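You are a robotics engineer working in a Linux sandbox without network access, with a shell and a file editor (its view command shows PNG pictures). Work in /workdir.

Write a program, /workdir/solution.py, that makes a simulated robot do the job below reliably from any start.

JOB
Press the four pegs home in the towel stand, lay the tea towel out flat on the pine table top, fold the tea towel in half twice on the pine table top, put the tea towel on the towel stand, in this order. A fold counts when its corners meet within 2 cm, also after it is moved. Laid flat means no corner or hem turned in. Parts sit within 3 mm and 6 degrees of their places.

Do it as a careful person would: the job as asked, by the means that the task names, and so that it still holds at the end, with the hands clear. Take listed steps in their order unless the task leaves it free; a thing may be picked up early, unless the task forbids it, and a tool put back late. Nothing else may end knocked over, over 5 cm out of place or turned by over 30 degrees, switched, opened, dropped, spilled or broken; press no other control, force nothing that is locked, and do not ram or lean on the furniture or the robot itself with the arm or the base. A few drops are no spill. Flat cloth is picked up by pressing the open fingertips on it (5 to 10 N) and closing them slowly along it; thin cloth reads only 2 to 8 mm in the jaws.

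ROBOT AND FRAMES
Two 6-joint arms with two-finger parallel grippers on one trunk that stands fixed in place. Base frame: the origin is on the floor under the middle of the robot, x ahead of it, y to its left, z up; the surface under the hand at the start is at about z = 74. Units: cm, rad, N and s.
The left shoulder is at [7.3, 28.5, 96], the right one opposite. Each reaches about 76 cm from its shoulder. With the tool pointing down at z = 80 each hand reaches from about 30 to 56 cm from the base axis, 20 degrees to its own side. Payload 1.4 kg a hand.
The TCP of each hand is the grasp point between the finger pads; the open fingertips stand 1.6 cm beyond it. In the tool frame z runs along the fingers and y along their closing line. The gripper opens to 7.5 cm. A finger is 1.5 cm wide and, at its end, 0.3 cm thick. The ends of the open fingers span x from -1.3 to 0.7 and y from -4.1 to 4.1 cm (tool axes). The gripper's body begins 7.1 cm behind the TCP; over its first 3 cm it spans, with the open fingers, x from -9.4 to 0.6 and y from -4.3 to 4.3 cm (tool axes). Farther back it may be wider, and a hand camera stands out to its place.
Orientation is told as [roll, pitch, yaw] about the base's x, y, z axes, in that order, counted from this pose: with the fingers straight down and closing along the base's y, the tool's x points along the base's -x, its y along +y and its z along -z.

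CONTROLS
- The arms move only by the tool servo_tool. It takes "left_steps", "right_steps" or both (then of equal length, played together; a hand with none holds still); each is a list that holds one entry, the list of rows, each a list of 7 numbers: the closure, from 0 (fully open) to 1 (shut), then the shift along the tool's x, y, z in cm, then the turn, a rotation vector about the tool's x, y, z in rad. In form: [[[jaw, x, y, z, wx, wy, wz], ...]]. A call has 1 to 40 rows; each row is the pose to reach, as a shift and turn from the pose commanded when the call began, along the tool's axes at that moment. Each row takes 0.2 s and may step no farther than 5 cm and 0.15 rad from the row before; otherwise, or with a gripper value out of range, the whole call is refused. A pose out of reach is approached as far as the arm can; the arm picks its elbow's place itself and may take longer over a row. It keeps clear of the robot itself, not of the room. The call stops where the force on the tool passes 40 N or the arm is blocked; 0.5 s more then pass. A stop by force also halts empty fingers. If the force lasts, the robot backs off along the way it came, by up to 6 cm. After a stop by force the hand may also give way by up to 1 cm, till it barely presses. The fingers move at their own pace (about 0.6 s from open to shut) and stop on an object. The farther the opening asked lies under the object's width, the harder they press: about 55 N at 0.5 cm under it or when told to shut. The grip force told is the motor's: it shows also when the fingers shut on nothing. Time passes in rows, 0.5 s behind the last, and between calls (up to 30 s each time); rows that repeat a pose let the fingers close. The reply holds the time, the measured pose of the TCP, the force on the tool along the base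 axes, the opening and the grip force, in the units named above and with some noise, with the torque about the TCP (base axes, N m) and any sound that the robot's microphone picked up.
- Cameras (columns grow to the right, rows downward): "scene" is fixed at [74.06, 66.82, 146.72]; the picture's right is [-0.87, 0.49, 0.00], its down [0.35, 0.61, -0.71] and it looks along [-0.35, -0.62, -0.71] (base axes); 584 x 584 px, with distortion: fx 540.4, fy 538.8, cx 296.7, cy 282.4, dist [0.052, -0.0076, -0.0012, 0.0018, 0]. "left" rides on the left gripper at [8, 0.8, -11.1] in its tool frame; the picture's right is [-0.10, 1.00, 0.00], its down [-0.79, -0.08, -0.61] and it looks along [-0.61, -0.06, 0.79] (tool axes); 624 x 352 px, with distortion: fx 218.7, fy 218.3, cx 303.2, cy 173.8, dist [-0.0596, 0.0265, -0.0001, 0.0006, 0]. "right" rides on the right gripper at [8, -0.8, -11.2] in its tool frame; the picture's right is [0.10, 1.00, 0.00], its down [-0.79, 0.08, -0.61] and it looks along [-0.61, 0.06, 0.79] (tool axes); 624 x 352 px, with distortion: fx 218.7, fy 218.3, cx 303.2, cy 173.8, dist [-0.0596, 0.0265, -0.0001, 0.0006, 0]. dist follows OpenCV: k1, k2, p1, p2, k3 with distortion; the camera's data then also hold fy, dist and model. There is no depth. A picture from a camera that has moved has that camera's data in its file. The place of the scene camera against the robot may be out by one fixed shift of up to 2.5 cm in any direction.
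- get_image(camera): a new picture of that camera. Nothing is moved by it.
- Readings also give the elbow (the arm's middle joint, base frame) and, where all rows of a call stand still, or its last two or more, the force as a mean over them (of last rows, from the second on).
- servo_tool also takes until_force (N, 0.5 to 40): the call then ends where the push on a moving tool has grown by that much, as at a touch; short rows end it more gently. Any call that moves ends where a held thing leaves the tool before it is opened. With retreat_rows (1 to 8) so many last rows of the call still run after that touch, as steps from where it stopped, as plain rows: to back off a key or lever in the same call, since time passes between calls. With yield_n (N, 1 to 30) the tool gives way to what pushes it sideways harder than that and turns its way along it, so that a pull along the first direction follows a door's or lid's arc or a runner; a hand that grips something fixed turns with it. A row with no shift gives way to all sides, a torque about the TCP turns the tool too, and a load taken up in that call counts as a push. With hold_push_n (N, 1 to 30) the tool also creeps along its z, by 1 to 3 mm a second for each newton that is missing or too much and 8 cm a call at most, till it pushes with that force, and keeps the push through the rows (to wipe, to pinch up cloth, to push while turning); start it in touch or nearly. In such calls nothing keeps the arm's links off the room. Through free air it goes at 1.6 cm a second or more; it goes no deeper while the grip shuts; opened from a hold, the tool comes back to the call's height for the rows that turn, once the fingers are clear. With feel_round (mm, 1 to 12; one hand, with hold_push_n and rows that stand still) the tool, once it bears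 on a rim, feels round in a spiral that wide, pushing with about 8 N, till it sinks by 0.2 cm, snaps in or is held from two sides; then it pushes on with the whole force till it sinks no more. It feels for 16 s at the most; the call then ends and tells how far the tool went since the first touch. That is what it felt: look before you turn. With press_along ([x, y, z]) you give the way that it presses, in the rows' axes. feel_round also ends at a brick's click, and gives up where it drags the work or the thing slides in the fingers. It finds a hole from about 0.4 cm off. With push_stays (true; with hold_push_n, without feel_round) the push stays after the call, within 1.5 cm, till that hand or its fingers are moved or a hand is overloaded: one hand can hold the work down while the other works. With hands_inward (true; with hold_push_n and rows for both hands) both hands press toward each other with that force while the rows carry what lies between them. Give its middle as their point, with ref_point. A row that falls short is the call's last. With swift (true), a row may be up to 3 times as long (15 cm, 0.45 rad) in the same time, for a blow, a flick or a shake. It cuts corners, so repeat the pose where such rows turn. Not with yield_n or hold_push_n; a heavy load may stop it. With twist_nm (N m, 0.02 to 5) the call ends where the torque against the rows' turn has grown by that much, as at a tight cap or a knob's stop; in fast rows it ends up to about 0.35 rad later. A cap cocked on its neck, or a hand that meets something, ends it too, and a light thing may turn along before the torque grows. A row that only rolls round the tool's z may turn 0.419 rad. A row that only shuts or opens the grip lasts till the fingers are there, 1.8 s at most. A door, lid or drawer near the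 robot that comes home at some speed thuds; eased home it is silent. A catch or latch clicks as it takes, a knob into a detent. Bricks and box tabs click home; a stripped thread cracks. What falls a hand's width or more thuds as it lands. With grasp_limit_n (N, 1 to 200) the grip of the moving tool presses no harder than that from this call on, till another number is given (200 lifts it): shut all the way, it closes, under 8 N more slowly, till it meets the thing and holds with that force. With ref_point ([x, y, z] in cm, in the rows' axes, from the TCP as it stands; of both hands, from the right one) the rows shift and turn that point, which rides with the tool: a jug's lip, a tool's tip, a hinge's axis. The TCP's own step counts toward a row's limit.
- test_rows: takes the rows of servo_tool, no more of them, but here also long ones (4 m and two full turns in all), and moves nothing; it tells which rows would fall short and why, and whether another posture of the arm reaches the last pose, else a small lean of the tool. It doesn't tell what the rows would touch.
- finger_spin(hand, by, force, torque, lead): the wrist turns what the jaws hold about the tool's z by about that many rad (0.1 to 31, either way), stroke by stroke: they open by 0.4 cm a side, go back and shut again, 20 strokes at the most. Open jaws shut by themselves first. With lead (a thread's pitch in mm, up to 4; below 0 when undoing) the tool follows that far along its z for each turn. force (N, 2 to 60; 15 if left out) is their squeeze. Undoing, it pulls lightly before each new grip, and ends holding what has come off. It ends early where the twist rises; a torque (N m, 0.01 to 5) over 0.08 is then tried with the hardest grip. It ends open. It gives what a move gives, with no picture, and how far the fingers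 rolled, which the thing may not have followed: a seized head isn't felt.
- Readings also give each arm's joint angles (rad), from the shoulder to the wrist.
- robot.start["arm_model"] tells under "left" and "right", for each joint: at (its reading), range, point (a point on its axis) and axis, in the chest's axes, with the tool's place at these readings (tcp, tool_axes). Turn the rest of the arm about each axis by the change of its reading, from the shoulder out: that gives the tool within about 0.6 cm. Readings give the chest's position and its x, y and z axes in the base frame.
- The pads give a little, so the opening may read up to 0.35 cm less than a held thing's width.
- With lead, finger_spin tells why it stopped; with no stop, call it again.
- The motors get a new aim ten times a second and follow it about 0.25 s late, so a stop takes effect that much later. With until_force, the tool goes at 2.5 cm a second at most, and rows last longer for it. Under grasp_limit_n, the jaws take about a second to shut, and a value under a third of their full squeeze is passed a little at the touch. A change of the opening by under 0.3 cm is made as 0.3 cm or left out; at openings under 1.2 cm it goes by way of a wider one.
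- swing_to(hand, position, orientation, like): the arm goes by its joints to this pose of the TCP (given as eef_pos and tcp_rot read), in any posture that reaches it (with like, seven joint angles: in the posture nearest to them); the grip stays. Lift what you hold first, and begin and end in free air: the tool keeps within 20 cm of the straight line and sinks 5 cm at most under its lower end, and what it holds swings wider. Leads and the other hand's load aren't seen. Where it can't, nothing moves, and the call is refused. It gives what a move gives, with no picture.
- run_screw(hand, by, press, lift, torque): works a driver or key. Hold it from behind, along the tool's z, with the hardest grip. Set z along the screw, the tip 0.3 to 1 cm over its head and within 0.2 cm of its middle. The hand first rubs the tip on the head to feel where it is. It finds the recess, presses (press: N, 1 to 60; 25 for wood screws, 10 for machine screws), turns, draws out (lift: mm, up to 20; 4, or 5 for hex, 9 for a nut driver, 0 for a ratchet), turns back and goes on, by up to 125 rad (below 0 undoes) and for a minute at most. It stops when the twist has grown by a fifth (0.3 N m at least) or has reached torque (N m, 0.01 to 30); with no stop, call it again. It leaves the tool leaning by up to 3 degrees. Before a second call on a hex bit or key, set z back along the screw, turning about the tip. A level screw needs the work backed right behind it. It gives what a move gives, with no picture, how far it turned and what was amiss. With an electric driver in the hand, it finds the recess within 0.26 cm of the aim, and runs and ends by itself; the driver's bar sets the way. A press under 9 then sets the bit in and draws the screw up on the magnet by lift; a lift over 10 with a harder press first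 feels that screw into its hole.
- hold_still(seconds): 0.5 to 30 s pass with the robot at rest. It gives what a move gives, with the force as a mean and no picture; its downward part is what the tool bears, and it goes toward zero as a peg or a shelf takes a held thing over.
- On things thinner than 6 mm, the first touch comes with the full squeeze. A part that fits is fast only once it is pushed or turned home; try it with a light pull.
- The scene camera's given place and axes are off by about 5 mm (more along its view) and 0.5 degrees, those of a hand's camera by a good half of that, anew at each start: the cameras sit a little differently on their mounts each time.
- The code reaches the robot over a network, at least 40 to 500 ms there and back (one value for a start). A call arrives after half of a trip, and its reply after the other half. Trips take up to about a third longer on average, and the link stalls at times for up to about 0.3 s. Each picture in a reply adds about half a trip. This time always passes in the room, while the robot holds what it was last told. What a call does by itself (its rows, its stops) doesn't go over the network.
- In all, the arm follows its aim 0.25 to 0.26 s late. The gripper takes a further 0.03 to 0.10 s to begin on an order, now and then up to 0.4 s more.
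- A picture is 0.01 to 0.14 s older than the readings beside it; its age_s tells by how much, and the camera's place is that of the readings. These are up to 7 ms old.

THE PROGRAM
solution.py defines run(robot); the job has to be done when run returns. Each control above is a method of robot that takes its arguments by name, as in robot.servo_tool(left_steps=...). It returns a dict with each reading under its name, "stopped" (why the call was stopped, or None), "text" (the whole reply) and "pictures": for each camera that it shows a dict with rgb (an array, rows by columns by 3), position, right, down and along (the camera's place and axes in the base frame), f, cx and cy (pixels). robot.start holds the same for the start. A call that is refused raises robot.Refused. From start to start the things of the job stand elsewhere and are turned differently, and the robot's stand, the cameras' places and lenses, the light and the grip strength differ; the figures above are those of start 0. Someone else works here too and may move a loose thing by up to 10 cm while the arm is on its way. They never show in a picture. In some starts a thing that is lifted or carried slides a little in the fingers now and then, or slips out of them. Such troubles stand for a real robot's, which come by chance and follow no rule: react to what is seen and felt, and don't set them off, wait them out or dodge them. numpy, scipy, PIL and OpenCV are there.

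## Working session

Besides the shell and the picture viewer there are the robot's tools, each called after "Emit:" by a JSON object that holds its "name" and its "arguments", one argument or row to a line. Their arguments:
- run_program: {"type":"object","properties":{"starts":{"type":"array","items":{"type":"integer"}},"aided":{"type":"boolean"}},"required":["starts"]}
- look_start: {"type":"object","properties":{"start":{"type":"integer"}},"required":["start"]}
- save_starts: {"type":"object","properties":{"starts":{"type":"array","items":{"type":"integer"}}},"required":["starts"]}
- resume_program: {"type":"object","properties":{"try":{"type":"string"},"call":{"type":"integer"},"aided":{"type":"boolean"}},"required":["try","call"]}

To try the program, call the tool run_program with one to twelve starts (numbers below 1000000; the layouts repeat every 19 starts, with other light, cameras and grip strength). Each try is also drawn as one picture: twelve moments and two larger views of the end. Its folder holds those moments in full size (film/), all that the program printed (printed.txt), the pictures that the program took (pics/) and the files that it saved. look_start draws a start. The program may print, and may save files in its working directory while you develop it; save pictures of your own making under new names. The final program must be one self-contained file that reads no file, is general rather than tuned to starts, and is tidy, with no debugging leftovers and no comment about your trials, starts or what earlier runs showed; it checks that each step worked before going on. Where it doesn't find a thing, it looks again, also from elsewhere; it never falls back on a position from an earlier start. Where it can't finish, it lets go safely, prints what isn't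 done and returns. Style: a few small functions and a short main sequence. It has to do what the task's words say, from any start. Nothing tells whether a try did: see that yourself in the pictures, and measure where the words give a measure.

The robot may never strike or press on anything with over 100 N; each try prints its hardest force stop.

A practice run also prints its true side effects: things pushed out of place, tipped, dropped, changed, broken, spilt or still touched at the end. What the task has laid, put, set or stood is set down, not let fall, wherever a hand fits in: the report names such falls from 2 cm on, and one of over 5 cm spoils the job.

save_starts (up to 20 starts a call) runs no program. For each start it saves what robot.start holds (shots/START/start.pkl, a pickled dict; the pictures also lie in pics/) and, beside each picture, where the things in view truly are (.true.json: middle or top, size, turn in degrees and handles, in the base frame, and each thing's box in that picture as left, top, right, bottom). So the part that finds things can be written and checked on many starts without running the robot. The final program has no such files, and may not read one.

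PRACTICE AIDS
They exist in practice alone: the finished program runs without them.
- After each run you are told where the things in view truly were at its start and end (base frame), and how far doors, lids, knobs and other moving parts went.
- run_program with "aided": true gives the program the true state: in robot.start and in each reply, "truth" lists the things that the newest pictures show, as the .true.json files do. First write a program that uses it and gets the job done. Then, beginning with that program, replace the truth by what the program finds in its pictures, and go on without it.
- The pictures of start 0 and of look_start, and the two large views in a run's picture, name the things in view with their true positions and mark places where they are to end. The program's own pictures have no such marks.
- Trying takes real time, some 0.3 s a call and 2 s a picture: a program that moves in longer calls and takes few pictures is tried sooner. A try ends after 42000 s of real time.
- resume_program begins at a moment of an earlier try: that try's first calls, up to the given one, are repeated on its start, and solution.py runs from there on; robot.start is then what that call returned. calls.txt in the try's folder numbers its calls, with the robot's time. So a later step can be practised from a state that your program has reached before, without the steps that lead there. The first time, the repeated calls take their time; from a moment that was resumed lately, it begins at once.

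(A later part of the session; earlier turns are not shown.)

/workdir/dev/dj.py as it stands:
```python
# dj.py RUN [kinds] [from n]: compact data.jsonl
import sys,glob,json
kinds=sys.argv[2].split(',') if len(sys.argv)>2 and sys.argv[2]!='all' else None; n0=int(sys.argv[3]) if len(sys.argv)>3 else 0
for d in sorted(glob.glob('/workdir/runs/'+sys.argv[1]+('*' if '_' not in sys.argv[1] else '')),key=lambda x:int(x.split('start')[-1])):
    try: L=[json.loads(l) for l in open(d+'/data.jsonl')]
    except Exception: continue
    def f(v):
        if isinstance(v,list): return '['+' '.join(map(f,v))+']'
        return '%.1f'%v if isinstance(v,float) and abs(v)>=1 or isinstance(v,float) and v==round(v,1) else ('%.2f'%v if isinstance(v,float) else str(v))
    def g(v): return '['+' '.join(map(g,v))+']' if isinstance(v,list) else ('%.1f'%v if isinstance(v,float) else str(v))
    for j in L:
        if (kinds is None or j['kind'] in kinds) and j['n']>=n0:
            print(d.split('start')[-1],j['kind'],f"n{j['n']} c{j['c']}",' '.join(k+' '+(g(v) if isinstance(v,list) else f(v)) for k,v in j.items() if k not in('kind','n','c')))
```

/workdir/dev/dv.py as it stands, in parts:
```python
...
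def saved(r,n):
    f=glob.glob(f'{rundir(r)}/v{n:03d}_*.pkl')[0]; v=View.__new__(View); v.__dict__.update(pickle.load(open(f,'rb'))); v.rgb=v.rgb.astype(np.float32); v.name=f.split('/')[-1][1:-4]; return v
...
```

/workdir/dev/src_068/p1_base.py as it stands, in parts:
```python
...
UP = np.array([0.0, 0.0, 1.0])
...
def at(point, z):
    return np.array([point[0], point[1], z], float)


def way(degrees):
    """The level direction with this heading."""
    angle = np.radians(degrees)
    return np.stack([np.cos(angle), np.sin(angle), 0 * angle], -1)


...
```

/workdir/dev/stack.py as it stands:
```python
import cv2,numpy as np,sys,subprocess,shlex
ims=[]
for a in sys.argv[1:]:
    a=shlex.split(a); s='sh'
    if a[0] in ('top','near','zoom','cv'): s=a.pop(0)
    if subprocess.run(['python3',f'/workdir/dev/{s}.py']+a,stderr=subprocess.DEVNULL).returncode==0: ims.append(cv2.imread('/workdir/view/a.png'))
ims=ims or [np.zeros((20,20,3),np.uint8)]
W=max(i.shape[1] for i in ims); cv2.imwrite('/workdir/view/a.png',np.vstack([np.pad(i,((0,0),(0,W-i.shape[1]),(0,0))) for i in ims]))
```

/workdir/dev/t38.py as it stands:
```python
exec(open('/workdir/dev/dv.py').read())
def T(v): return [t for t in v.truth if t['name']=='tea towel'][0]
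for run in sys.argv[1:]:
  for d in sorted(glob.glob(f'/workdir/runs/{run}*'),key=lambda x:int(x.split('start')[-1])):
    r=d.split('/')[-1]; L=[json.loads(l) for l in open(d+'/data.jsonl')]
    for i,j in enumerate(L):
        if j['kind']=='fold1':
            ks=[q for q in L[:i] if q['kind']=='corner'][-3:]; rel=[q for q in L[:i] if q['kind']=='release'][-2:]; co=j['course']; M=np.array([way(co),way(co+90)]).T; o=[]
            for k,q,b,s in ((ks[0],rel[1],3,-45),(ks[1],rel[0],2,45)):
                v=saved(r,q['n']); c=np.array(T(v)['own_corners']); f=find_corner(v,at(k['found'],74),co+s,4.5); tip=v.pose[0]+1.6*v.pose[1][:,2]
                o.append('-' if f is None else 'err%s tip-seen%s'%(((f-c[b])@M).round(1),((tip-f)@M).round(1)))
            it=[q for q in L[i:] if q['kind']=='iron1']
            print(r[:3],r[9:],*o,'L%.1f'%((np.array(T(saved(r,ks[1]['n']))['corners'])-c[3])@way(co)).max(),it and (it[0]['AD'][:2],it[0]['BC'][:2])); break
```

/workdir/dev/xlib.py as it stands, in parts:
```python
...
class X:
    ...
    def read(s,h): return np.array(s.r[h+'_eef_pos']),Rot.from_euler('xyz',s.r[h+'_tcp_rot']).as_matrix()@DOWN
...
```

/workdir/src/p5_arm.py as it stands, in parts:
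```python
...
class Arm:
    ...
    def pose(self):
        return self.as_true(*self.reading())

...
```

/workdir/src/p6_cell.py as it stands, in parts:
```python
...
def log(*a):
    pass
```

```bash
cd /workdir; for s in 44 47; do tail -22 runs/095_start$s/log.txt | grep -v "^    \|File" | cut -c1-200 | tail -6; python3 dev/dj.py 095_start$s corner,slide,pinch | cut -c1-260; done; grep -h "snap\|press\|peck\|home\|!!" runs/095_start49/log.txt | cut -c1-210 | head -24
```

```text
 276.2 c217 p75 Traceback (most recent call last):
<run_path>.Trouble: a corner of the towel is not to be seen

44 corner n67 c194 which B inward 39 found [46.3 -40.7] true [[-0.1 0.3 0.1]]
44 pinch n70 c201 side right w 0.17 jaws [[0.5 0.2 -0.9]] at [[-0.4 -0.5 0.2]] roll 2.8 tilt 0 open 2.9
44 slide n71 c209 asked [-4.2 13.2] went [[-0.2 0.3 0.0] [-1.3 8.2 0.6] [0.1 -0.1 0.0] [0.0 0.0 0.0]]
44 corner n72 c211 which K inward -51 found None true [[11.8 -5.9 0.1]]
44 corner n73 c213 which K inward -51 found None true [[11.8 -5.9 0.1]]
44 corner n74 c215 which K inward -51 found None true [[11.8 -5.9 0.1]]
44 corner n75 c217 which K inward -51 found None true [[11.8 -5.9 0.1]]
 278.3 c213 p75 Traceback (most recent call last):
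<run_path>.Trouble: a corner of the towel is not to be seen

47 corner n67 c190 which B inward 39 found [45.9 -40.1] true [[-0.1 -0.3 0.1]]
47 pinch n70 c197 side right w 0.15 jaws [[-0.7 -0.1 -0.8]] at [[0.6 -0.1 0.3]] roll 2.3 tilt 0 open 2.9
47 slide n71 c205 asked [-3.8 13.0] went [[-0.4 0.1 0.1] [-0.7 7.5 0.4] [0.1 -0.1 0.0] [0.0 0.0 0.0]]
47 corner n72 c207 which K inward -51 found None true [[11.8 -6.1 0.2]]
47 corner n73 c209 which K inward -51 found None true [[11.8 -6.1 0.2]]
47 corner n74 c211 which K inward -51 found None true [[11.8 -6.1 0.2]]
47 corner n75 c213 which K inward -51 found None true [[11.8 -6.1 0.2]]
  60.7 c46 p18 peck [-0.33, -0.6, 0.0] foot [0.62, 0.41, -0.13] hole [0.29, -0.19, -0.13] land [-0.2, 0.16, -0.12] 1.6 [true [66.1, 47.8, 78.7] tilt 1 inhand [1.0, -0.2, 0.1] tohole [-0.41, -0.46]]
  63.9 c48 p19 peck [0.02, 0.18, 0.0] foot [0.35, -0.35, -0.18] hole [0.37, -0.17, -0.18] land [-0.15, -0.0, -0.17] 1.61 [true [65.8, 47.0, 78.7] tilt 2 inhand [0.9, -0.3, 0.0] tohole [-0.11, 0.34]]
  67.5 c50 p19 press 13 -0.79 -0.44
  71.8 c52 p19 press 22 -1.27 -0.56
  77.2 c54 p19 press 31 -2.34 -0.75
  77.2 c54 p19 home [0.32, -0.17, -0.87]
 121.1 c90 p32 peck [-0.36, -0.46, 0.0] foot [0.62, 0.45, -0.2] hole [0.26, -0.02, -0.2] land [-0.12, -0.02, -0.2] 1.63 [true [41.6, 51.9, 78.7] tilt 0 inhand [0.4, -0.2, 1.0] tohole [-0.54, -0.51]]
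 124.2 c92 p33 peck [0.25, 0.01, 0.0] foot [0.18, 0.01, -0.46] hole [0.43, 0.02, -0.46] land [-0.2, 0.03, -0.46] 1.63 [true [41.2, 51.4, 78.4] tilt 1 inhand [0.4, -0.3, 1.0] tohole [-0.14, -0.01]]
 127.0 c94 p33 press 13 -0.84 -0.76
 128.6 c95 p33   !! servo_tool snap None
 129.9 c96 p33 press 22 -1.41 -1.24
 129.9 c96 p33 home [0.21, -0.01, -1.44]
 172.0 c132 p46 peck [-0.38, -0.27, 0.0] foot [0.6, 0.03, -0.2] hole [0.22, -0.24, -0.2] land [-0.25, 0.12, -0.2] 1.61 [true [61.3, 23.3, 78.7] tilt 0 inhand [0.9, -0.0, 0.4] tohole [-0.36, -0.29]]
 175.1 c134 p47 peck [-0.08, 0.21, 0.0] foot [0.29, -0.43, -0.22] hole [0.21, -0.22, -0.22] land [-0.18, -0.06, -0.21] 1.61 [true [61.0, 22.8, 78.7] tilt 0 inhand [0.9, -0.1, 0.4] tohole [-0.06, 0.21]]
 178.1 c136 p48 peck [-0.28, -0.16, 0.0] foot [0.49, -0.06, -0.26] hole [0.21, -0.23, -0.26] land [0.03, 0.19, -0.26] 1.61 [true [61.2, 23.2, 78.7] tilt 0 inhand [0.9, -0.0, 0.4] tohole [-0.26, -0.19]]
 181.2 c138 p49 peck [0.18, 0.02, 0.0] foot [0.18, -0.18, -0.61] hole [0.36, -0.17, -0.61] land [-0.16, 0.13, -0.6] 1.61 [true [60.9, 23.0, 78.4] tilt 0 inhand [0.8, -0.1, 0.3] tohole [0.04, 0.01]]
 183.1 c139 p49   !! servo_tool snap None
 184.5 c140 p49 press 13 -1.41 -1.2
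 184.5 c140 p49 home [0.19, -0.21, -1.4]
 228.7 c178 p63 peck [-0.29, -0.04, 0.0] foot [0.6, 0.01, -0.32] hole [0.31, -0.03, -0.32] land [-0.26, 0.08, -0.32] 1.63 [true [37.1, 27.4, 78.7] tilt 0 inhand [0.5, 0.0, 1.0] tohole [-0.29, -0.14]]
 231.6 c180 p64 peck [0.22, -0.15, 0.0] foot [0.24, -0.06, -0.52] hole [0.46, -0.21, -0.52] land [-0.33, 0.05, -0.52] 1.63 [true [36.8, 27.4, 78.5] tilt 1 inhand [0.5, 0.1, 1.0] tohole [0.01, -0.14]]
 234.3 c182 p64 press 13 -0.82 -0.78
 235.6 c183 p64   !! servo_tool snap None
 236.8 c184 p64 press 22 -1.3 -1.24
```

```bash
cd /workdir; for d in runs/095_start*; do python3 dev/dj.py $(basename $d) slide | cut -c1-120 | head -1; done; python3 dev/stack.py "095_start44 66,71,72 300 full" >/dev/null; grep -h "held\|!!" runs/095_start49/log.txt | head -3 | cut -c1-200;  grep -h "!!" runs/095_start44/log.txt runs/095_start40/log.txt | grep -v snap | cut -c1-200
```

```text
38 slide n94 c276 asked [-4.0 13.6] went [[-5.2 13.3 0.0] [-0.8 7.5 0.3] [-0.2 -0.1 0.0] [2.7 1.3 0.0]]
39 slide n76 c220 asked [-4.0 14.0] went [[-5.3 13.8 0.0] [-1.2 7.8 0.1] [-0.6 0.1 0.0] [2.4 1.5 0.0]]
40 slide n72 c206 asked [-3.8 13.6] went [[-4.8 13.3 0.5] [-1.2 7.7 0.2] [0.0 0.0 0.0] [3.0 0.3 0.0]]
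41 slide n72 c204 asked [-3.4 13.0] went [[-4.5 12.2 0.3] [-1.2 7.8 0.3] [0.1 0.0 0.0] [2.7 0.3 0.0]]
42 slide n71 c205 asked [-3.2 13.6] went [[-4.1 13.7 0.1] [-1.0 7.9 0.3] [0.0 -0.1 0.0] [2.9 0.4 0.0]]
43 slide n73 c207 asked [-3.2 13.4] went [[-3.8 13.2 0.2] [-1.3 7.7 0.1] [0.1 0.1 0.0] [2.2 0.2 0.0]]
44 slide n71 c209 asked [-4.2 13.2] went [[-0.2 0.3 0.0] [-1.3 8.2 0.6] [0.1 -0.1 0.0] [0.0 0.0 0.0]]
45 slide n72 c205 asked [-3.4 13.4] went [[-4.1 13.2 0.5] [-1.1 8.4 0.2] [0.1 0.1 0.0] [2.4 0.4 0.0]]
46 slide n71 c204 asked [-3.8 13.6] went [[-5.2 13.6 0.2] [-1.0 8.2 0.5] [-0.5 0.0 0.0] [2.8 1.7 0.0]]
47 slide n71 c205 asked [-3.8 13.0] went [[-0.4 0.1 0.1] [-0.7 7.5 0.4] [0.1 -0.1 0.0] [0.0 0.0 0.0]]
48 slide n71 c206 asked [-3.4 13.4] went [[-4.4 13.0 0.3] [-1.1 7.5 0.4] [0.1 0.0 0.0] [2.7 0.1 0.0]]
49 slide n78 c220 asked [-4.0 13.8] went [[-5.2 14.4 0.0] [-1.2 9.4 0.5] [-1.4 0.2 0.0] [2.1 1.8 0.0]]
  51.0 c40 p15 held [2.2, -0.13, 3.17] 42 [true [39.7, -4.1, 80.4] tilt 2 inhand [1.1, 0.0, 0.0] tohole ]
 111.9 c84 p29 held [0.53, -0.13, 4.23] 10 [true [39.7, -4.5, 80.0] tilt 1 inhand [0.6, 0.1, 1.2] tohole ]
 128.6 c95 p33   !! servo_tool snap None
  71.1 c52 p19   !! servo_tool None stopped in row 6 (left hand): the force on the tool passed its limit at 40 N (the readings are from after the stop); the commanded pose is now the measured one
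```

View /workdir/view/a.png

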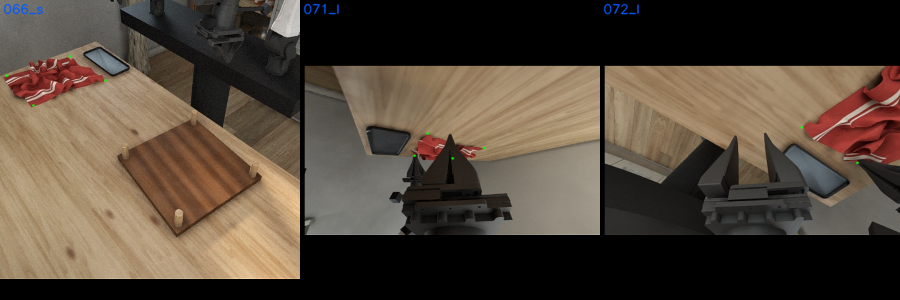

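```bash
cd /workdir; python3 - <<'EOF'
import glob,re
n=0;R=[]
for d in sorted(glob.glob('runs/09[045]_start*')+glob.glob('runs/088_start*')):
    snap=False;P=[]
    for l in open(d+'/log.txt'):
        if 'snap' in l: snap=True
        if ' press ' in l: P.append(' '.join(l.split()[4:]))
        if ' held ' in l: P=[];snap=False;h=l.split('inhand')[-1][:18]
        if ' DONE ' in l:
            n+=1; z=re.search(r'true \[.*?, .*?, (.*?)\]',l); 
            if not snap or (z and float(z[1])>77.55): print(d[5:],snap,z and z[1],P,h)
            R.append(float(P[-1].split()[-1]))
import numpy as np; print(n,np.percentile(R,[0,2,5,50,95,100]))
EOF
python3 dev/t35.py 095; python3 dev/t36.py 095; python3 dev/t38.py 095
```

```text
095_start45 True 77.6 ['13 -1.13 -1.08']  [0.9, 0.1, 0.8] t
095_start49 False 78.1 ['13 -0.79 -0.44', '22 -1.27 -0.56', '31 -2.34 -0.75']  [1.1, 0.0, 0.0] t
185 [-1.37  -1.29  -1.248 -1.14  -1.04  -0.75 ]
095 38 | see[-0.9 -0.2] tip[ 0.5 -1.8] z 0.4 x 0.0 flop[-0.9  1.4] end[-0.5 -0.4  0.4] | see[ 0.2  0.2] tip[ 0.6  1.3] z-1.0 x-0.2 flop[-0.5 -0.7] end[ 0.2  0.3  0.7]
095 39 | see[ 0.0 -0.4] tip[ 1.5 -2.0] z 0.4 x 0.2 flop[-1.2  1.3] end[-0.1 -0.3  0.3] | see[ 0.2 -0.0] tip[ 0.5  1.3] z-1.0 x-0.7 flop[-0.1 -0.6] end[ 0.5  0.6  0.9]
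095 40 | see[-0.5  0.1] tip[ 0.9 -1.7] z-1.2 x-0.1 flop[-2.6  1.0] end[-1.6 -0.3  0.2] | see[-0.0 -0.1] tip[ 0.3  0.9] z-1.0 x-0.2 flop[-0.6 -0.8] end[-0.3  0.1  0.2]
095 41 | see[-0.6  0.5] tip[ 0.9 -1.0] z 0.4 x 0.1 flop[-1.6  1.3] end[-1.5  0.8  0.9] | see[ 0.1 -0.3] tip[ 1.0  0.8] z-0.8 x-0.1 flop[-0.4 -0.2] end[ 0.9  0.8  1.0]
095 42 | see[-0.3 -0.1] tip[ 1.2 -1.7] z-0.6 x 0.5 flop[-1.6  1.5] end[-0.7 -0.4  0.3] | see[ 0.7  0.0] tip[ 0.5  1.7] z-1.2 x-0.3 flop[-0.5 -1.2] end[ 0.0  0.5  0.6]
095 43 | see[-0.3 -0.0] tip[ 1.3 -1.4] z 0.1 x-0.0 flop[-0.9  1.2] end[-0.0  0.1  0.4] | see[ 0.3  0.2] tip[ 0.6  1.4] z-1.0 x-0.2 flop[-0.2 -0.6] end[ 0.8  0.9  1.0]
095 45 | see[-0.4 -0.6] tip[ 1.0 -2.2] z-0.1 x 0.2 flop[-0.5  1.0] end[-0.3 -0.2  0.4] | see[ 0.0 -0.6] tip[ 0.9  1.0] z-1.0 x 0.0 flop[-0.4 -0.6] end[ 0.9  0.3  0.7]
095 46 | see[-0.5 -0.1] tip[ 1.0 -1.7] z 0.5 x-0.2 flop[-2.0  0.8] end[-1.3 -0.5  1.0] | see[ 0.1 -0.2] tip[-0.1  0.9] z-0.7 x-0.1 flop[-0.3 -0.6] end[-0.3  0.3  0.4]
095 48 | see[-0.4 -0.1] tip[ 1.2 -1.4] z 0.6 x-0.1 flop[-1.7  1.2] end[-1.1 -0.1  0.2] | see[ 0.1 -0.3] tip[ 0.5  1.0] z-1.0 x-0.2 flop[-0.6 -0.6] end[-0.1  0.4  0.6]
095 49 | see[-0.3 -0.2] tip[ 1.2 -1.7] z 0.1 x 0.1 flop[-0.5  1.6] end[-0.2  0.6  0.2] | see[ 0.1 -0.1] tip[ 1.3  0.9] z-2.9 x 2.0 flop[-3.5  0.3] end[-2.0  1.2 -0.2]
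095 38 co-15 see[ 0.9 -0.2] drag[-0.9  0.1] tip-seen[ 1.4  1.0] h1.8 Djaw[-0.1 -2.2] flopD[-2.6 -0.7] A[-2.4 -1.6] left-K[ 1.5 -3.5] D-C[ 0.6  0.1]
095 39 co-17 see[ 0.4  0.1] drag[-2.5  0.9] tip-seen[ 0.8  1.8] h1.7 Djaw[ 0.7 -2.2] flopD[-2.7 -1.5] A[-2.4 -1.8] left-K[ 0.7 -1.8] D-C[ 1.0 -0.5]
095 40 co-13 see[ 0.4 -0.4] drag[-1.0  0.3] tip-seen[ 2.0  1.1] h1.8 Djaw[-1.1 -1.2] flopD[-2.3  0.5] A[-2.3 -1.4] left-K[ 1.9 -2.0] D-C[ 1.0  0.8]
095 41 co-18 see[ 0.6  0.5] drag[-0.6  0.1] tip-seen[ 1.6  1.0] h1.6 Djaw[ 0.2 -0.8] flopD[-1.7 -0.6] A[-2.0 -1.8] left-K[ 1.7 -2.6] D-C[ 1.1  0.8]
095 42 co-20 see[ 0.5 -0.5] drag[-0.6 -0.3] tip-seen[ 1.0  1.5] h1.9 Djaw[-0.2 -1.7] flopD[-2.9  1.8] A[-2.2 -1.0] left-K[ 1.0 -2.8] D-C[-0.8  3.1]
095 43 co-16 see[ 0.4 -0.1] drag[-1.9  0.2] tip-seen[ 1.4  0.9] h1.8 Djaw[ 0.2 -1.6] flopD[-2.4 -1.1] A[-2.5 -1.1] left-K[ 1.4 -2.5] D-C[ 1.3 -0.5]
095 45 co-15 see[ 0.5  0.4] drag[-2.0  0.1] tip-seen[ 1.4  1.2] h1.7 Djaw[ 0.5 -2.2] flopD[-2.8 -1.5] A[-3.3 -1.1] left-K[ 1.3 -0.5] D-C[ 1.0 -0.0]
095 46 co-15 see[ 0.9  0.2] drag[-1.0 -0.2] tip-seen[ 1.7  0.8] h1.7 Djaw[-0.8 -2.1] flopD[-2.7 -0.1] A[-2.2 -1.9] left-K[ 1.9 -2.6] D-C[ 1.0  1.1]
095 48 co-15 see[ 0.3  0.0] drag[-1.4  0.2] tip-seen[ 1.4  1.0] h1.7 Djaw[-0.3 -1.3] flopD[-2.0 -0.5] A[-1.8 -1.8] left-K[ 1.3 -2.2] D-C[ 1.1  0.3]
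095 49 co-13 see[ 1.2 -1.2] drag[-1.3  0.6] tip-seen[ 1.5  1.4] h1.9 Djaw[ 1.1 -1.7] flopD[-2.1 -2.1] A[-2.3 -2.5] left-K[ 1.5 -3.3] D-C[ 1.8 -2.5]
095 38 err[-0.9 -0.1] tip-seen[ 1.4 -1.7] err[-0.4 -0. ] tip-seen[1.  1.3] L21.9 ([-0.5, -0.39], [0.22, 0.29])
095 39 err[-0.4  0. ] tip-seen[ 1.9 -2. ] err[-0.3  0.2] tip-seen[0.8 1.1] L21.3 ([-0.12, -0.26], [0.52, 0.62])
095 40 - err[-0.2 -0. ] tip-seen[0.5 0.9] L21.0 ([-1.61, -0.27], [-0.26, 0.12])
095 41 - err[ 0.1 -0.5] tip-seen[0.9 1.3] L20.5 ([-1.48, 0.83], [0.89, 0.76])
095 42 - err[0.2 0.5] tip-seen[0.3 1.2] L22.4 ([-0.71, -0.37], [0.01, 0.54])
095 43 - err[-0.3  0. ] tip-seen[0.9 1.4] L22.0 ([-0.03, 0.09], [0.75, 0.89])
095 45 err[-0.7 -0.3] tip-seen[ 1.7 -1.8] err[-0.3 -0.3] tip-seen[1.1 1.3] L22.0 ([-0.34, -0.23], [0.94, 0.34])
095 46 err[-0.4 -0.1] tip-seen[ 1.3 -1.6] err[-0.5 -0.3] tip-seen[0.4 1.2] L21.8 ([-1.3, -0.53], [-0.34, 0.29])
095 48 - err[ 0.3 -0.2] tip-seen[0.2 1.2] L21.1 ([-1.14, -0.08], [-0.13, 0.38])
095 49 - err[ 0.2 -0.3] tip-seen[1.1 1.1] L22.6 ([-0.19, 0.57], [-2.0, 1.22])
```

```bash
cd /workdir; cat > dev/t39.py <<'EOF'
# t39.py RUN..: course of A and D along fold 1's release, relative to the fingertips
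exec(open('/workdir/dev/dv.py').read())
def own(v): return np.array([t for t in v.truth if t['name']=='tea towel'][0]['own_corners'])
def g(v): return '['+' '.join('%4.1f'%x for x in v)+']'
for run in sys.argv[1:]:
  for d in sorted(glob.glob(f'/workdir/runs/{run}*'),key=lambda x:int(x.split('start')[-1])):
    r=d.split('/')[-1]; L=[json.loads(l) for l in open(d+'/data.jsonl')]
    for i,j in enumerate(L):
        if j['kind']=='fold1':
            q=[q for q in L[:i] if q['kind']=='release'][-1]; M=np.array([way(j['course']),way(j['course']+90),UP]).T; it=[q for q in L[i:] if q['kind']=='iron1']
            p=[q for q in L[:i] if q['kind']=='pinch' and q['side']=='left'][-1]; ic=[q for q in L[i:] if q['kind']=='corner']
            v=saved(r,q['n']); tip=at(v.pose[0]+1.6*v.pose[1][:,2],74); s=r[:3]+' '+r[9:]+' w%.2f/%.2f in%.1f pz%4.1f z%4.1f h%.1f t%d l%d'%(p['w'],v.width,p['open']/2-p['at'][0][1] if p['at'] else 0,p['jaws'][0][2],q['jaws'][0][2],q['h'],q['t']-j['course'],q['lean'])
            ns=[q['n'],q['n']+1,j['n']]+([ic[0]['n'],it[0]['n']] if it else []); C=[own(saved(r,n)) for n in ns]
            print(s,'A',*[g((c[0]-tip)@M) for c in C],'Dmove',g(((C[-1][3]-C[0][3])@M)[:2])); break
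EOF
python3 dev/t39.py 094 095
```

```text
094 20 w0.16/0.13 in2.4 pz-0.3 z-0.1 h1.8 t-46 l30 A [ 0.1 -0.3  2.1] [-0.3  0.6  2.2] [-0.7  1.2  1.3] [-0.7  1.8  1.0] [-1.0  1.9  0.5] Dmove [-0.0  0.3]
094 22 w0.16/0.14 in2.3 pz-0.1 z 0.1 h1.7 t-45 l30 A [ 0.1 -0.3  1.7] [-0.4  0.8  1.7] [-0.6  1.0  1.4] [-0.4  1.7  1.3] [-0.9  2.0  0.6] Dmove [-0.1  0.5]
094 29 w0.14/0.13 in2.4 pz 0.3 z 0.4 h1.9 t-45 l30 A [-0.0 -0.5  1.6] [-0.5  0.5  1.6] [-0.8  1.2  1.0] [-0.8  1.7  0.9] [-1.3  2.0  0.6] Dmove [-0.3  0.1]
094 32 w0.19/0.16 in2.9 pz-1.0 z-0.7 h1.8 t-47 l30 A [ 0.1  0.6  2.4] [-0.8  1.1  2.1] [-1.3  1.4  1.2] [-1.0  1.8  1.1] [-1.5  2.0  0.8] Dmove [ 0.3  0.2]
094 33 w0.15/0.15 in2.4 pz 0.3 z 0.5 h1.6 t-45 l29 A [ 0.2 -0.4  1.3] [-0.5  0.5  1.6] [-0.9  1.0  1.5] [-1.0  1.6  1.2] [-1.6  2.0  0.6] Dmove [-0.9  0.7]
094 35 w0.17/0.15 in2.3 pz-0.5 z-0.1 h1.8 t-50 l31 A [ 0.2 -0.4  2.1] [-4.7 -0.7  2.1] [-4.7 -0.7  2.1] [-4.7 -0.5  1.9] [-5.6 -0.0  0.1] Dmove [ 0.1  0.4]
094 36 w0.16/0.16 in2.6 pz-0.1 z 0.1 h1.8 t-46 l29 A [ 0.3  0.1  1.8] [-0.6  1.0  2.1] [-1.1  1.3  0.8] [-1.1  2.0  0.6] [-1.3  2.2  0.8] Dmove [-0.3  0.2]
094 37 w0.15/0.15 in2.4 pz 0.0 z 0.3 h1.7 t-45 l30 A [ 0.3 -0.3  1.6] [-0.1  0.8  1.7] [-0.2  1.1  1.2] [-0.2  1.8  0.8] [-0.4  2.0  0.7] Dmove [-0.2  0.3]
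095 38 w0.16/0.14 in2.2 pz-0.2 z 0.4 h1.9 t-48 l31 A [ 0.2 -0.2  1.6] [-0.4  0.9  1.5] [-0.9  1.4  0.9] [-1.2  1.8  0.7] [-1.6  1.9  0.5] Dmove [-0.6  0.5]
095 39 w0.17/0.14 in2.6 pz-0.0 z 0.4 h1.9 t-46 l30 A [ 0.6 -0.4  1.8] [-0.7  0.4  2.6] [-1.2  1.3  0.8] [-1.1  1.5  0.9] [-1.6  1.9  0.0] Dmove [-0.1  0.2]
095 40 w0.17/0.14 in2.7 pz-1.2 z-1.2 h1.8 t-45 l29 A [-0.6  0.5  2.7] [-1.8  0.5  2.3] [-2.6  1.0  0.7] [-2.4  1.6  0.5] [-2.7  1.6  0.3] Dmove [-0.2  0.2]
095 41 w0.17/0.16 in2.5 pz 0.2 z 0.4 h1.7 t-45 l30 A [ 0.3 -0.2  1.5] [-0.9  0.2  2.6] [-1.6  1.3  1.3] [-2.1  1.6  1.0] [-2.7  1.8  1.0] Dmove [-0.3 -0.0]
095 42 w0.16/0.16 in2.5 pz-1.0 z-0.6 h1.8 t-45 l30 A [ 0.3  0.3  2.5] [-0.7  0.8  2.3] [-1.6  1.5  0.6] [-2.0  1.8  0.4] [-2.4  1.8  0.4] Dmove [-0.5  0.6]
095 43 w0.17/0.17 in2.6 pz-0.1 z 0.1 h1.8 t-45 l29 A [ 0.0 -0.1  1.7] [-0.6  0.7  1.8] [-0.9  1.2  1.0] [-0.7  1.5  1.1] [-1.2  1.9  0.5] Dmove [ 0.2  0.4]
095 45 w0.14/0.14 in2.4 pz-0.2 z-0.1 h1.8 t-45 l30 A [ 0.2  0.1  2.0] [-0.4  0.8  2.2] [-0.5  1.0  2.0] [-1.0  1.8  1.1] [-1.7  2.2  0.5] Dmove [-0.3  0.2]
095 46 w0.17/0.14 in2.5 pz 0.3 z 0.5 h1.9 t-45 l29 A [ 0.1 -0.3  1.5] [-0.1  0.1  1.2] [-2.0  0.8  1.5] [-1.7  1.5  1.5] [-2.4  1.6  1.1] Dmove [-0.2  0.4]
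095 48 w0.14/0.11 in2.6 pz 0.4 z 0.6 h1.7 t-45 l30 A [ 0.2 -0.3  1.2] [-0.1 -1.0  2.4] [-1.7  1.2  0.8] [-1.7  1.7  0.6] [-2.3  1.7  0.0] Dmove [-0.0  0.4]
095 49 w0.15/0.13 in2.4 pz-0.1 z 0.1 h1.6 t-45 l30 A [ 0.2 -0.1  1.6] [-0.2  1.2  2.0] [-0.5  1.6  1.3] [-1.2  2.1  0.9] [-1.6  2.4  0.3] Dmove [-0.3  0.1]
```

```bash
cd /workdir; python3 dev/dj.py 095_start42 face,release,flop,fold2,iron1,iron2,corner 96 | cut -c1-250; python3 dev/dj.py 095_start49 pinch,release,face 85 | cut -c1-220; grep -h width runs/095_start49/log.txt | cut -c1-120
```

```text
42 release n96 c271 side left which AD jaws [[0.5 0.3 -0.6] [0.1 -2.6 0.5]] at [[0.0 0.4 2.5] [-2.0 0.3 0.1]] h 1.8 miss [-0.0 0.1 -0.0] t 24 lean 30
42 flop n98 c279 opened [[-0.8 -0.8 -0.2] [1.0 -0.2 -2.2] [0.0 0.0 0.0] [0.0 0.1 0.0]] backed [[-1.0 -0.6 -1.7] [-0.1 0.0 0.0] [-0.1 0.0 0.0] [-0.3 -0.1 0.0]]
42 corner n101 c293 which AD inward 25 found [28.9 -9.1] true [[0.1 -0.3 0.4] [0.2 0.3 0.1]]
42 iron1 n102 c300 AD [-0.7 -0.4 0.3] BC [0.0 0.5 0.6] top 1.7 rimz [0.1 0.1 0.1 0.4]
42 corner n103 c302 which AD inward 25 found [28.7 -9.7] true [[0.2 -0.2 0.4] [0.4 0.6 0.1]]
42 corner n105 c310 which AD inward 25 found [27.5 -9.7] true [[0.1 -0.1 0.3] [0.5 0.7 -0.2]]
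42 face n107 c323 side right w 0.26 jaws [[0.9 0.0 -2.1] [-0.2 0.1 -1.7]] at [[-2.0 -1.0 0.3] [-2.0 -0.2 -0.2]] lean 34
42 corner n108 c326 which K inward -55 found [34.5 7.9] true [[0.1 0.7 0.2]]
42 corner n112 c337 which BC inward 31 found [32.6 -4.9] true [[-0.1 0.0 0.1] [-0.2 0.2 0.3]]
42 corner n113 c338 which K inward -59 found [39.3 13.6] true [[-0.0 0.0 1.1]]
42 corner n114 c342 which BC inward 31 found [32.1 -7.5] true [[-0.2 0.4 0.1] [0.1 0.7 0.3]]
42 corner n115 c343 which K inward -59 found [39.0 11.0] true [[-0.5 0.2 0.4]]
42 corner n116 c345 which ABCD inward 25 found [31.7 -6.9] true [[1.9 -1.9 4.1] [-0.2 -0.5 0.1] [0.0 -0.1 0.3] [2.5 -0.9 3.7]]
42 release n117 c351 side right which ABCD jaws [[0.8 0.0 -2.2] [1.1 3.0 -0.1] [0.7 2.9 -0.2] [-0.3 0.1 -1.7]] at [[-1.4 -0.7 3.6] [-2.5 -0.7 0.1] [-2.5 -0.3 0.3] [-1.1 0.3 3.2]] h 1.9 miss [0.1 0.1 0.1] t 6 lean 36
42 release n118 c352 side left which  jaws [] at [] h 1.6 miss [0.0 -0.1 -0.2] t -59 lean 25
42 flop n120 c360 opened [[-0.9 0.7 -2.4] [0.0 0.1 0.0] [0.0 0.1 -0.1] [-1.0 2.5 -2.8]] backed [[-0.2 0.0 -0.6] [0.0 0.0 0.0] [0.0 0.0 0.0] [0.0 0.0 0.0]]
42 fold2 n121 c361 miss [[-0.2 0.5 0.5] [0.1 -0.2 -0.1] [-0.1 0.2 0.1] [-0.9 3.3 0.2]] worst 3.6 S [31.1 -7.2 0.1] course -20.4 rim [[46.0 -12.6] [52.1 6.4] [36.5 11.9] [31.1 -7.4]]
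42 corner n123 c364 which ABCD inward 25 found [31.0 -7.9] true [[0.6 1.0 0.6] [0.3 0.4 0.1] [0.5 0.8 0.2] [2.1 3.5 0.4]]
42 iron2 n124 c371 at [[0.2 0.4 0.4] [-0.2 -0.4 -0.1] [0.0 0.0 0.0] [1.7 2.7 0.2]] w0 3.6 w1 3.6 top 2.7
42 corner n126 c374 which ABCD inward 25 found [30.6 -7.5] true [[0.7 1.1 0.6] [0.4 0.3 0.1] [0.6 0.7 0.2] [2.3 3.4 0.4]]
42 corner n128 c382 which ABCD inward 25 found [27.4 -6.6] true [[0.5 0.8 0.5] [0.3 0.0 -0.5] [0.4 0.4 0.0] [2.3 3.1 0.4]]
42 face n130 c398 side left w 0.36 jaws [[0.4 0.2 -2.9] [-0.4 -0.1 -1.9] [-0.1 0.0 -2.0] [3.0 0.4 -1.3]] at [[-2.1 0.5 0.5] [-2.1 -0.3 -0.5] [-2.1 0.1 0.0] [-0.7 3.0 0.4]] lean 37
42 release n131 c402 side left which ABCD jaws [[0.2 0.1 -3.5] [-0.6 -0.0 -2.5] [-0.2 0.0 -2.7] [2.9 0.5 -1.7]] at [[-2.2 0.2 6.3] [-1.6 -0.6 5.4] [-1.8 -0.2 5.6] [-0.8 2.9 5.2]] h 3.6 miss [5.2 34.6 2.0] t -16 lean 41
42 flop n133 c408 opened [[-0.3 0.4 -1.0] [-0.9 0.7 -0.6] [-0.7 0.7 -0.6] [-0.9 0.5 -1.7]] backed [[-1.1 0.2 -3.0] [-1.3 0.5 -3.0] [-1.2 0.4 -3.0] [-0.3 0.1 -1.4]]
42 corner n135 c411 which ABCD inward -16 found [41.7 27.6] true [[0.2 0.5 2.3] [-0.2 0.1 1.8] [0.0 0.4 2.0] [1.8 3.2 2.1]]
42 iron2 n136 c418 at [[0.2 -0.0 0.2] [-0.2 -0.3 -0.2] [0.0 0.0 0.0] [1.9 2.8 0.1]] w0 3.8 w1 3.7 top 4.8
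49 pinch n91 c256 side right w 0.1 jaws [[2.1 -0.7 -2.0]] at [[-2.3 -1.2 0.5]] roll 2.6 tilt 0 open 2.9
49 pinch n95 c266 side left w 0.15 jaws [[-0.0 -0.1 -0.1]] at [[-0.2 -0.7 0.0]] roll 2.2 tilt 0 open 3.4
49 release n101 c282 side right which BC jaws [[2.0 -0.2 -2.9] [1.1 -1.9 0.5]] at [[-3.1 1.1 3.2] [-1.3 -0.9 0.3]] h 1.9 miss [0.0 -0.0 0.1] t 72 lean 37
49 release n102 c283 side left which AD jaws [[0.1 0.1 0.1] [0.2 -2.5 0.3]] at [[0.2 0.1 1.6] [-2.0 0.3 0.1]] h 1.6 miss [0.0 0.1 -0.2] t 26 lean 30
49 face n113 c337 side right w 0.25 jaws [[1.2 0.1 -2.8] [1.1 0.3 -1.7]] at [[-2.8 -1.4 0.2] [-2.1 -1.3 -0.1]] lean 31
49 pinch n117 c347 side left w 0.21 jaws [] at [] roll -2.5 tilt 0 open 3.4
49 release n121 c360 side right which ABCD jaws [[1.2 -0.1 -2.9] [0.5 3.8 -0.3] [-1.3 4.1 -0.5] [1.0 0.1 -1.8]] at [[-1.6 -1.2 4.3] [-3.4 -0.1 0.1] [-3.6 1.7 0.2] [-1.1 -1.0 3.3]] h 1.9 miss [-0.1 0.1 0.1] t 5 lean 32
49 release n122 c361 side left which  jaws [] at [] h 1.7 miss [-0.1 -0.1 -0.1] t -51 lean 25
49 face n136 c415 side left w 0.29 jaws [[0.1 -0.1 -2.8] [1.7 -0.4 -1.5] [3.9 0.1 -1.5] [0.4 -0.3 -2.0]] at [[-2.0 0.3 0.3] [-1.8 1.7 -0.2] [-1.6 3.5 -0.1] [-1.4 0.3 0.2]] lean 37
49 release n137 c419 side left which ABCD jaws [[-0.3 0.1 -3.1] [1.3 -0.1 -1.8] [3.5 0.4 -1.8] [-0.1 -0.1 -2.3]] at [[-2.0 -0.3 5.8] [-1.3 1.3 4.7] [-0.9 3.5 5.0] [-1.6 -0.1 5.1]] h 3.4 miss [15.1 43.8 1.9] t 3 lean 41
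```

```bash
cd /workdir; python3 dev/dj.py 095_start49 corner,flat,iron0 80 | head -5 | cut -c1-200; cat dev/stack.py | head -12; python3 dev/stack.py "095_start42 116,117,119,123 260 hand" "095_start49 88,89,90,91 260 hand" >/dev/null
```

```text
49 corner n84 c237 which A inward -33 found [41.7 -2.9] true [[-0.1 0.5 1.3]]
49 iron0 n85 c244 z0 1.3 z [0.1 0.1 0.1 0.1]
49 flat n87 c247 ok True seen [32.8 39.6 33.3 39.0] area 0.96 open 1.0 top 0.9 sides [33.5 39.8 34.0 39.3] z [0.1 0.1 0.1 0.1]
49 corner n88 c249 which B inward 53 found [49.2 -36.0] true [[-0.8 2.6 0.1]]
49 corner n92 c259 which A inward -37 found [40.9 -2.9] true [[-0.2 0.5 0.1]]
import cv2,numpy as np,sys,subprocess,shlex
ims=[]
for a in sys.argv[1:]:
    a=shlex.split(a); s='sh'
    if a[0] in ('top','near','zoom','cv'): s=a.pop(0)
    if subprocess.run(['python3',f'/workdir/dev/{s}.py']+a,stderr=subprocess.DEVNULL).returncode==0: ims.append(cv2.imread('/workdir/view/a.png'))
ims=ims or [np.zeros((20,20,3),np.uint8)]
W=max(i.shape[1] for i in ims); cv2.imwrite('/workdir/view/a.png',np.vstack([np.pad(i,((0,0),(0,W-i.shape[1]),(0,0))) for i in ims]))
```

View /workdir/view/a.png

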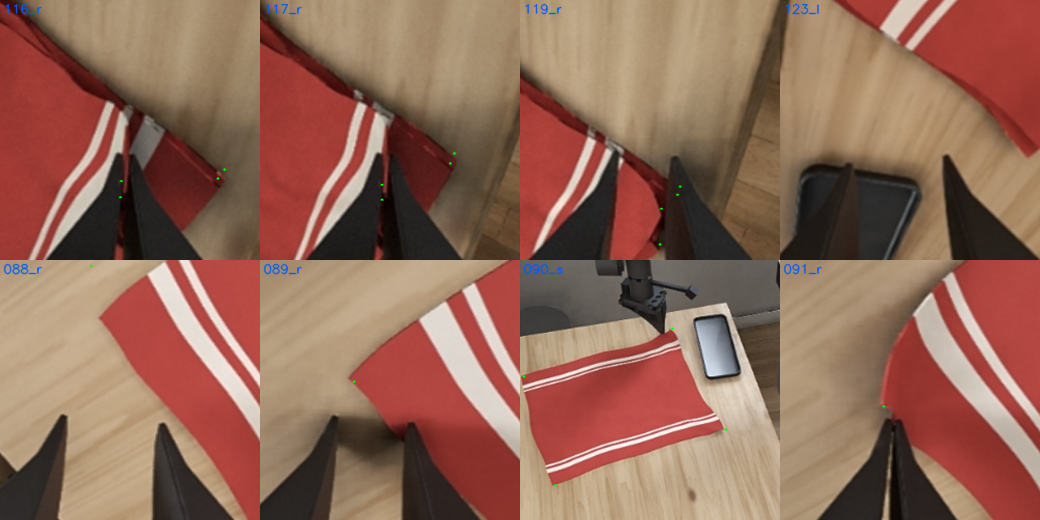

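```bash
cd /workdir; cat > /tmp/a.py <<'EOF'
exec(open('/workdir/dev/dv.py').read())
for n in (86,87,88,89,90):
    v=saved('095_start49',n); t=[t for t in v.truth if t['name']=='tea towel']
    print(n,v.clock,v.name if hasattr(v,'name') else '',t and t[0]['own_corners'],getattr(v,'q',''))
EOF
python3 /tmp/a.py; sed -n '247,252p' runs/095_start49/calls.txt | cut -c1-200; ls runs/095_start49/pics | sed -n '1,3p'; grep -l . runs/095_start49/pics/*.json | head -1 | xargs cat | head -c 600
```

```text
86 327.7 086_scene [[41.5, -2.0, 74.1], [46.6, -35.1, 74.1], [86.0, -29.7, 74.1], [80.4, 3.8, 74.1]] 
87 327.7 087_scene [[41.5, -2.0, 74.1], [46.6, -35.1, 74.1], [86.0, -29.7, 74.1], [80.4, 3.8, 74.1]] 
88 330.3 088_right [[41.5, -2.0, 74.1], [46.6, -35.1, 74.1], [86.0, -29.7, 74.1], [80.4, 3.8, 74.1]] [-0.227, 1.103, 0.0, 0.71, 1.325, 1.51, 0.438]
89 333.6 089_right [[41.5, -2.0, 74.1], [46.6, -35.1, 74.1], [86.0, -29.7, 74.1], [80.4, 3.8, 74.1]] [-0.201, 0.902, 0.0, 1.431, 0.689, 1.534, 0.476]
90 337.3 090_scene [[41.0, -2.5, 74.1], [47.0, -34.5, 77.6], [85.2, -30.6, 74.1], [80.2, 3.0, 74.1]] 
247 327.9 s get_image
248 330.3 s servo_tool
249 330.4 s get_image
250 332.0 s servo_tool
251 333.6 s servo_tool
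252 333.6 s get_image
000_left.json
000_left.png
000_right.json
{"position": [18.67, 6.87, 107.07], "right": [0.0956, 0.9954, 0.0059], "down": [0.7821, -0.0787, 0.6181], "along": [0.6158, -0.0545, -0.7861], "f": 218.7, "cx": 303.2, "cy": 173.8, "fy": 218.3, "dist": [-0.0596, 0.0265, -0.0001, 0.0006, 0], "model": "radial", "age_s": 0.03}
```

```bash
cd /workdir; cat > /tmp/a.py <<'EOF'
exec(open('/workdir/dev/dv.py').read())
import json
for r in sorted(glob.glob('/workdir/runs/09[45]_start*')):
    r=r.split('/')[-1]; L=[json.loads(l) for l in open(f'/workdir/runs/{r}/data.jsonl')]; o=[]
    for j in L:
        if j['kind']=='fold1': break
        if j['kind']=='corner' and j['which']=='B' and j['found']:
            v=saved(r,j['n']); o.append('%s q3 %.2f lean %d'%(np.round(j['true'][0][:2],1),v.q[3],np.degrees(np.arccos(-v.pose[1][2,2]))))
    print(r[-2:],*o)
v=saved('095_start49',88); print(v.pose,v.read,v.eye)
EOF
python3 /tmp/a.py; grep calibration runs/095_start49/log.txt; ls runs/095_start49/pics | grep "^24[89]\|^25[0-2]"; cat runs/095_start49/pics/249*.json | head -c 500;  python3 dev/stack.py "095_start49 88,89 500 full" >/dev/null
```

```text
20 [ 0.1 -0.1] q3 0.76 lean 5 [ 0.  -0.1] q3 0.72 lean 5
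21 [ 0.4 -0.7] q3 0.69 lean 5 [ 0.3 -0.6] q3 0.78 lean 8 [ 0.4 -0.6] q3 0.74 lean 8
22 [-0.1 -0.3] q3 0.75 lean 5 [-0.1 -0. ] q3 0.71 lean 4
29 [ 0.3 -0.3] q3 0.74 lean 5 [ 0.3 -0. ] q3 0.66 lean 5
30
31 [-0.1 -0.2] q3 0.68 lean 5 [-0.1 -0.1] q3 0.69 lean 4 [-0.1  0.2] q3 0.70 lean 3
32 [-0.1 -0.2] q3 0.69 lean 5 [-0.1 -0.1] q3 0.72 lean 4
33 [ 0.1 -0. ] q3 0.75 lean 5 [0.  0.2] q3 0.65 lean 4
34 [ 0.3 -0.6] q3 0.75 lean 6
35 [-0.1 -0.4] q3 0.68 lean 5 [-0.2 -0.1] q3 0.73 lean 7
36 [-0.1  0.2] q3 0.80 lean 7 [-0.1  0.5] q3 0.70 lean 4
37 [-0.2 -0.2] q3 0.79 lean 5 [-0.3 -0. ] q3 0.79 lean 5
38 [ 0.3 -0.3] q3 0.72 lean 5 [ 0.3 -0.1] q3 0.81 lean 6
39 [ 0.2 -0.4] q3 0.77 lean 5 [ 0.1 -0.2] q3 0.79 lean 8
40 [ 0.3 -0.2] q3 0.66 lean 5 [0.3 0. ] q3 0.75 lean 9
41 [ 0.2 -0.1] q3 0.77 lean 5 [0.2 0.1] q3 0.70 lean 4
42 [-0.1 -0.1] q3 0.73 lean 5 [-0.2  0. ] q3 0.72 lean 4
43 [-0.  -0.4] q3 0.77 lean 6 [ 0.1 -0.1] q3 0.75 lean 4
44 [-0.1  0.3] q3 0.69 lean 5
45 [0.3 0.1] q3 0.76 lean 6 [0.3 0.2] q3 0.79 lean 8
46 [0.5 0.2] q3 0.75 lean 5 [0.5 0.3] q3 0.70 lean 6
47 [-0.1 -0.3] q3 0.78 lean 5
48 [-0.  -0.2] q3 0.75 lean 5 [-0.1 -0. ] q3 0.72 lean 5
49 [-1.   2.4] q3 0.70 lean 6 [-0.7  2. ] q3 0.70 lean 7 [-0.8  2.6] q3 0.71 lean 6
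(array([ 52.31, -37.16,  83.89]), array([[-0.8 ,  0.59, -0.08],
       [ 0.59,  0.8 ,  0.09],
       [ 0.12,  0.02, -0.99]])) (array([ 52.31, -37.73,  83.93]), array([[-0.79,  0.62,  0.02],
       [ 0.62,  0.78,  0.06],
       [ 0.02,  0.06, -1.  ]])) [ 46.33 -34.09  95.78]
  20.4 c14 p6 calibration [51.98, 37.4, -10.37] [[-0.02, -0.03, -0.04], [-1.92, -3.0, -1.36], [-0.34, 5.81, -1.96]] [0.4, 0.37, -1.12] 4.82 [4, 3, 2, 3, 3] [51.5, 37.4, 74.8]
251_left.json
251_left.pngcat: 'runs/095_start49/pics/249*.json': No such file or directory
```

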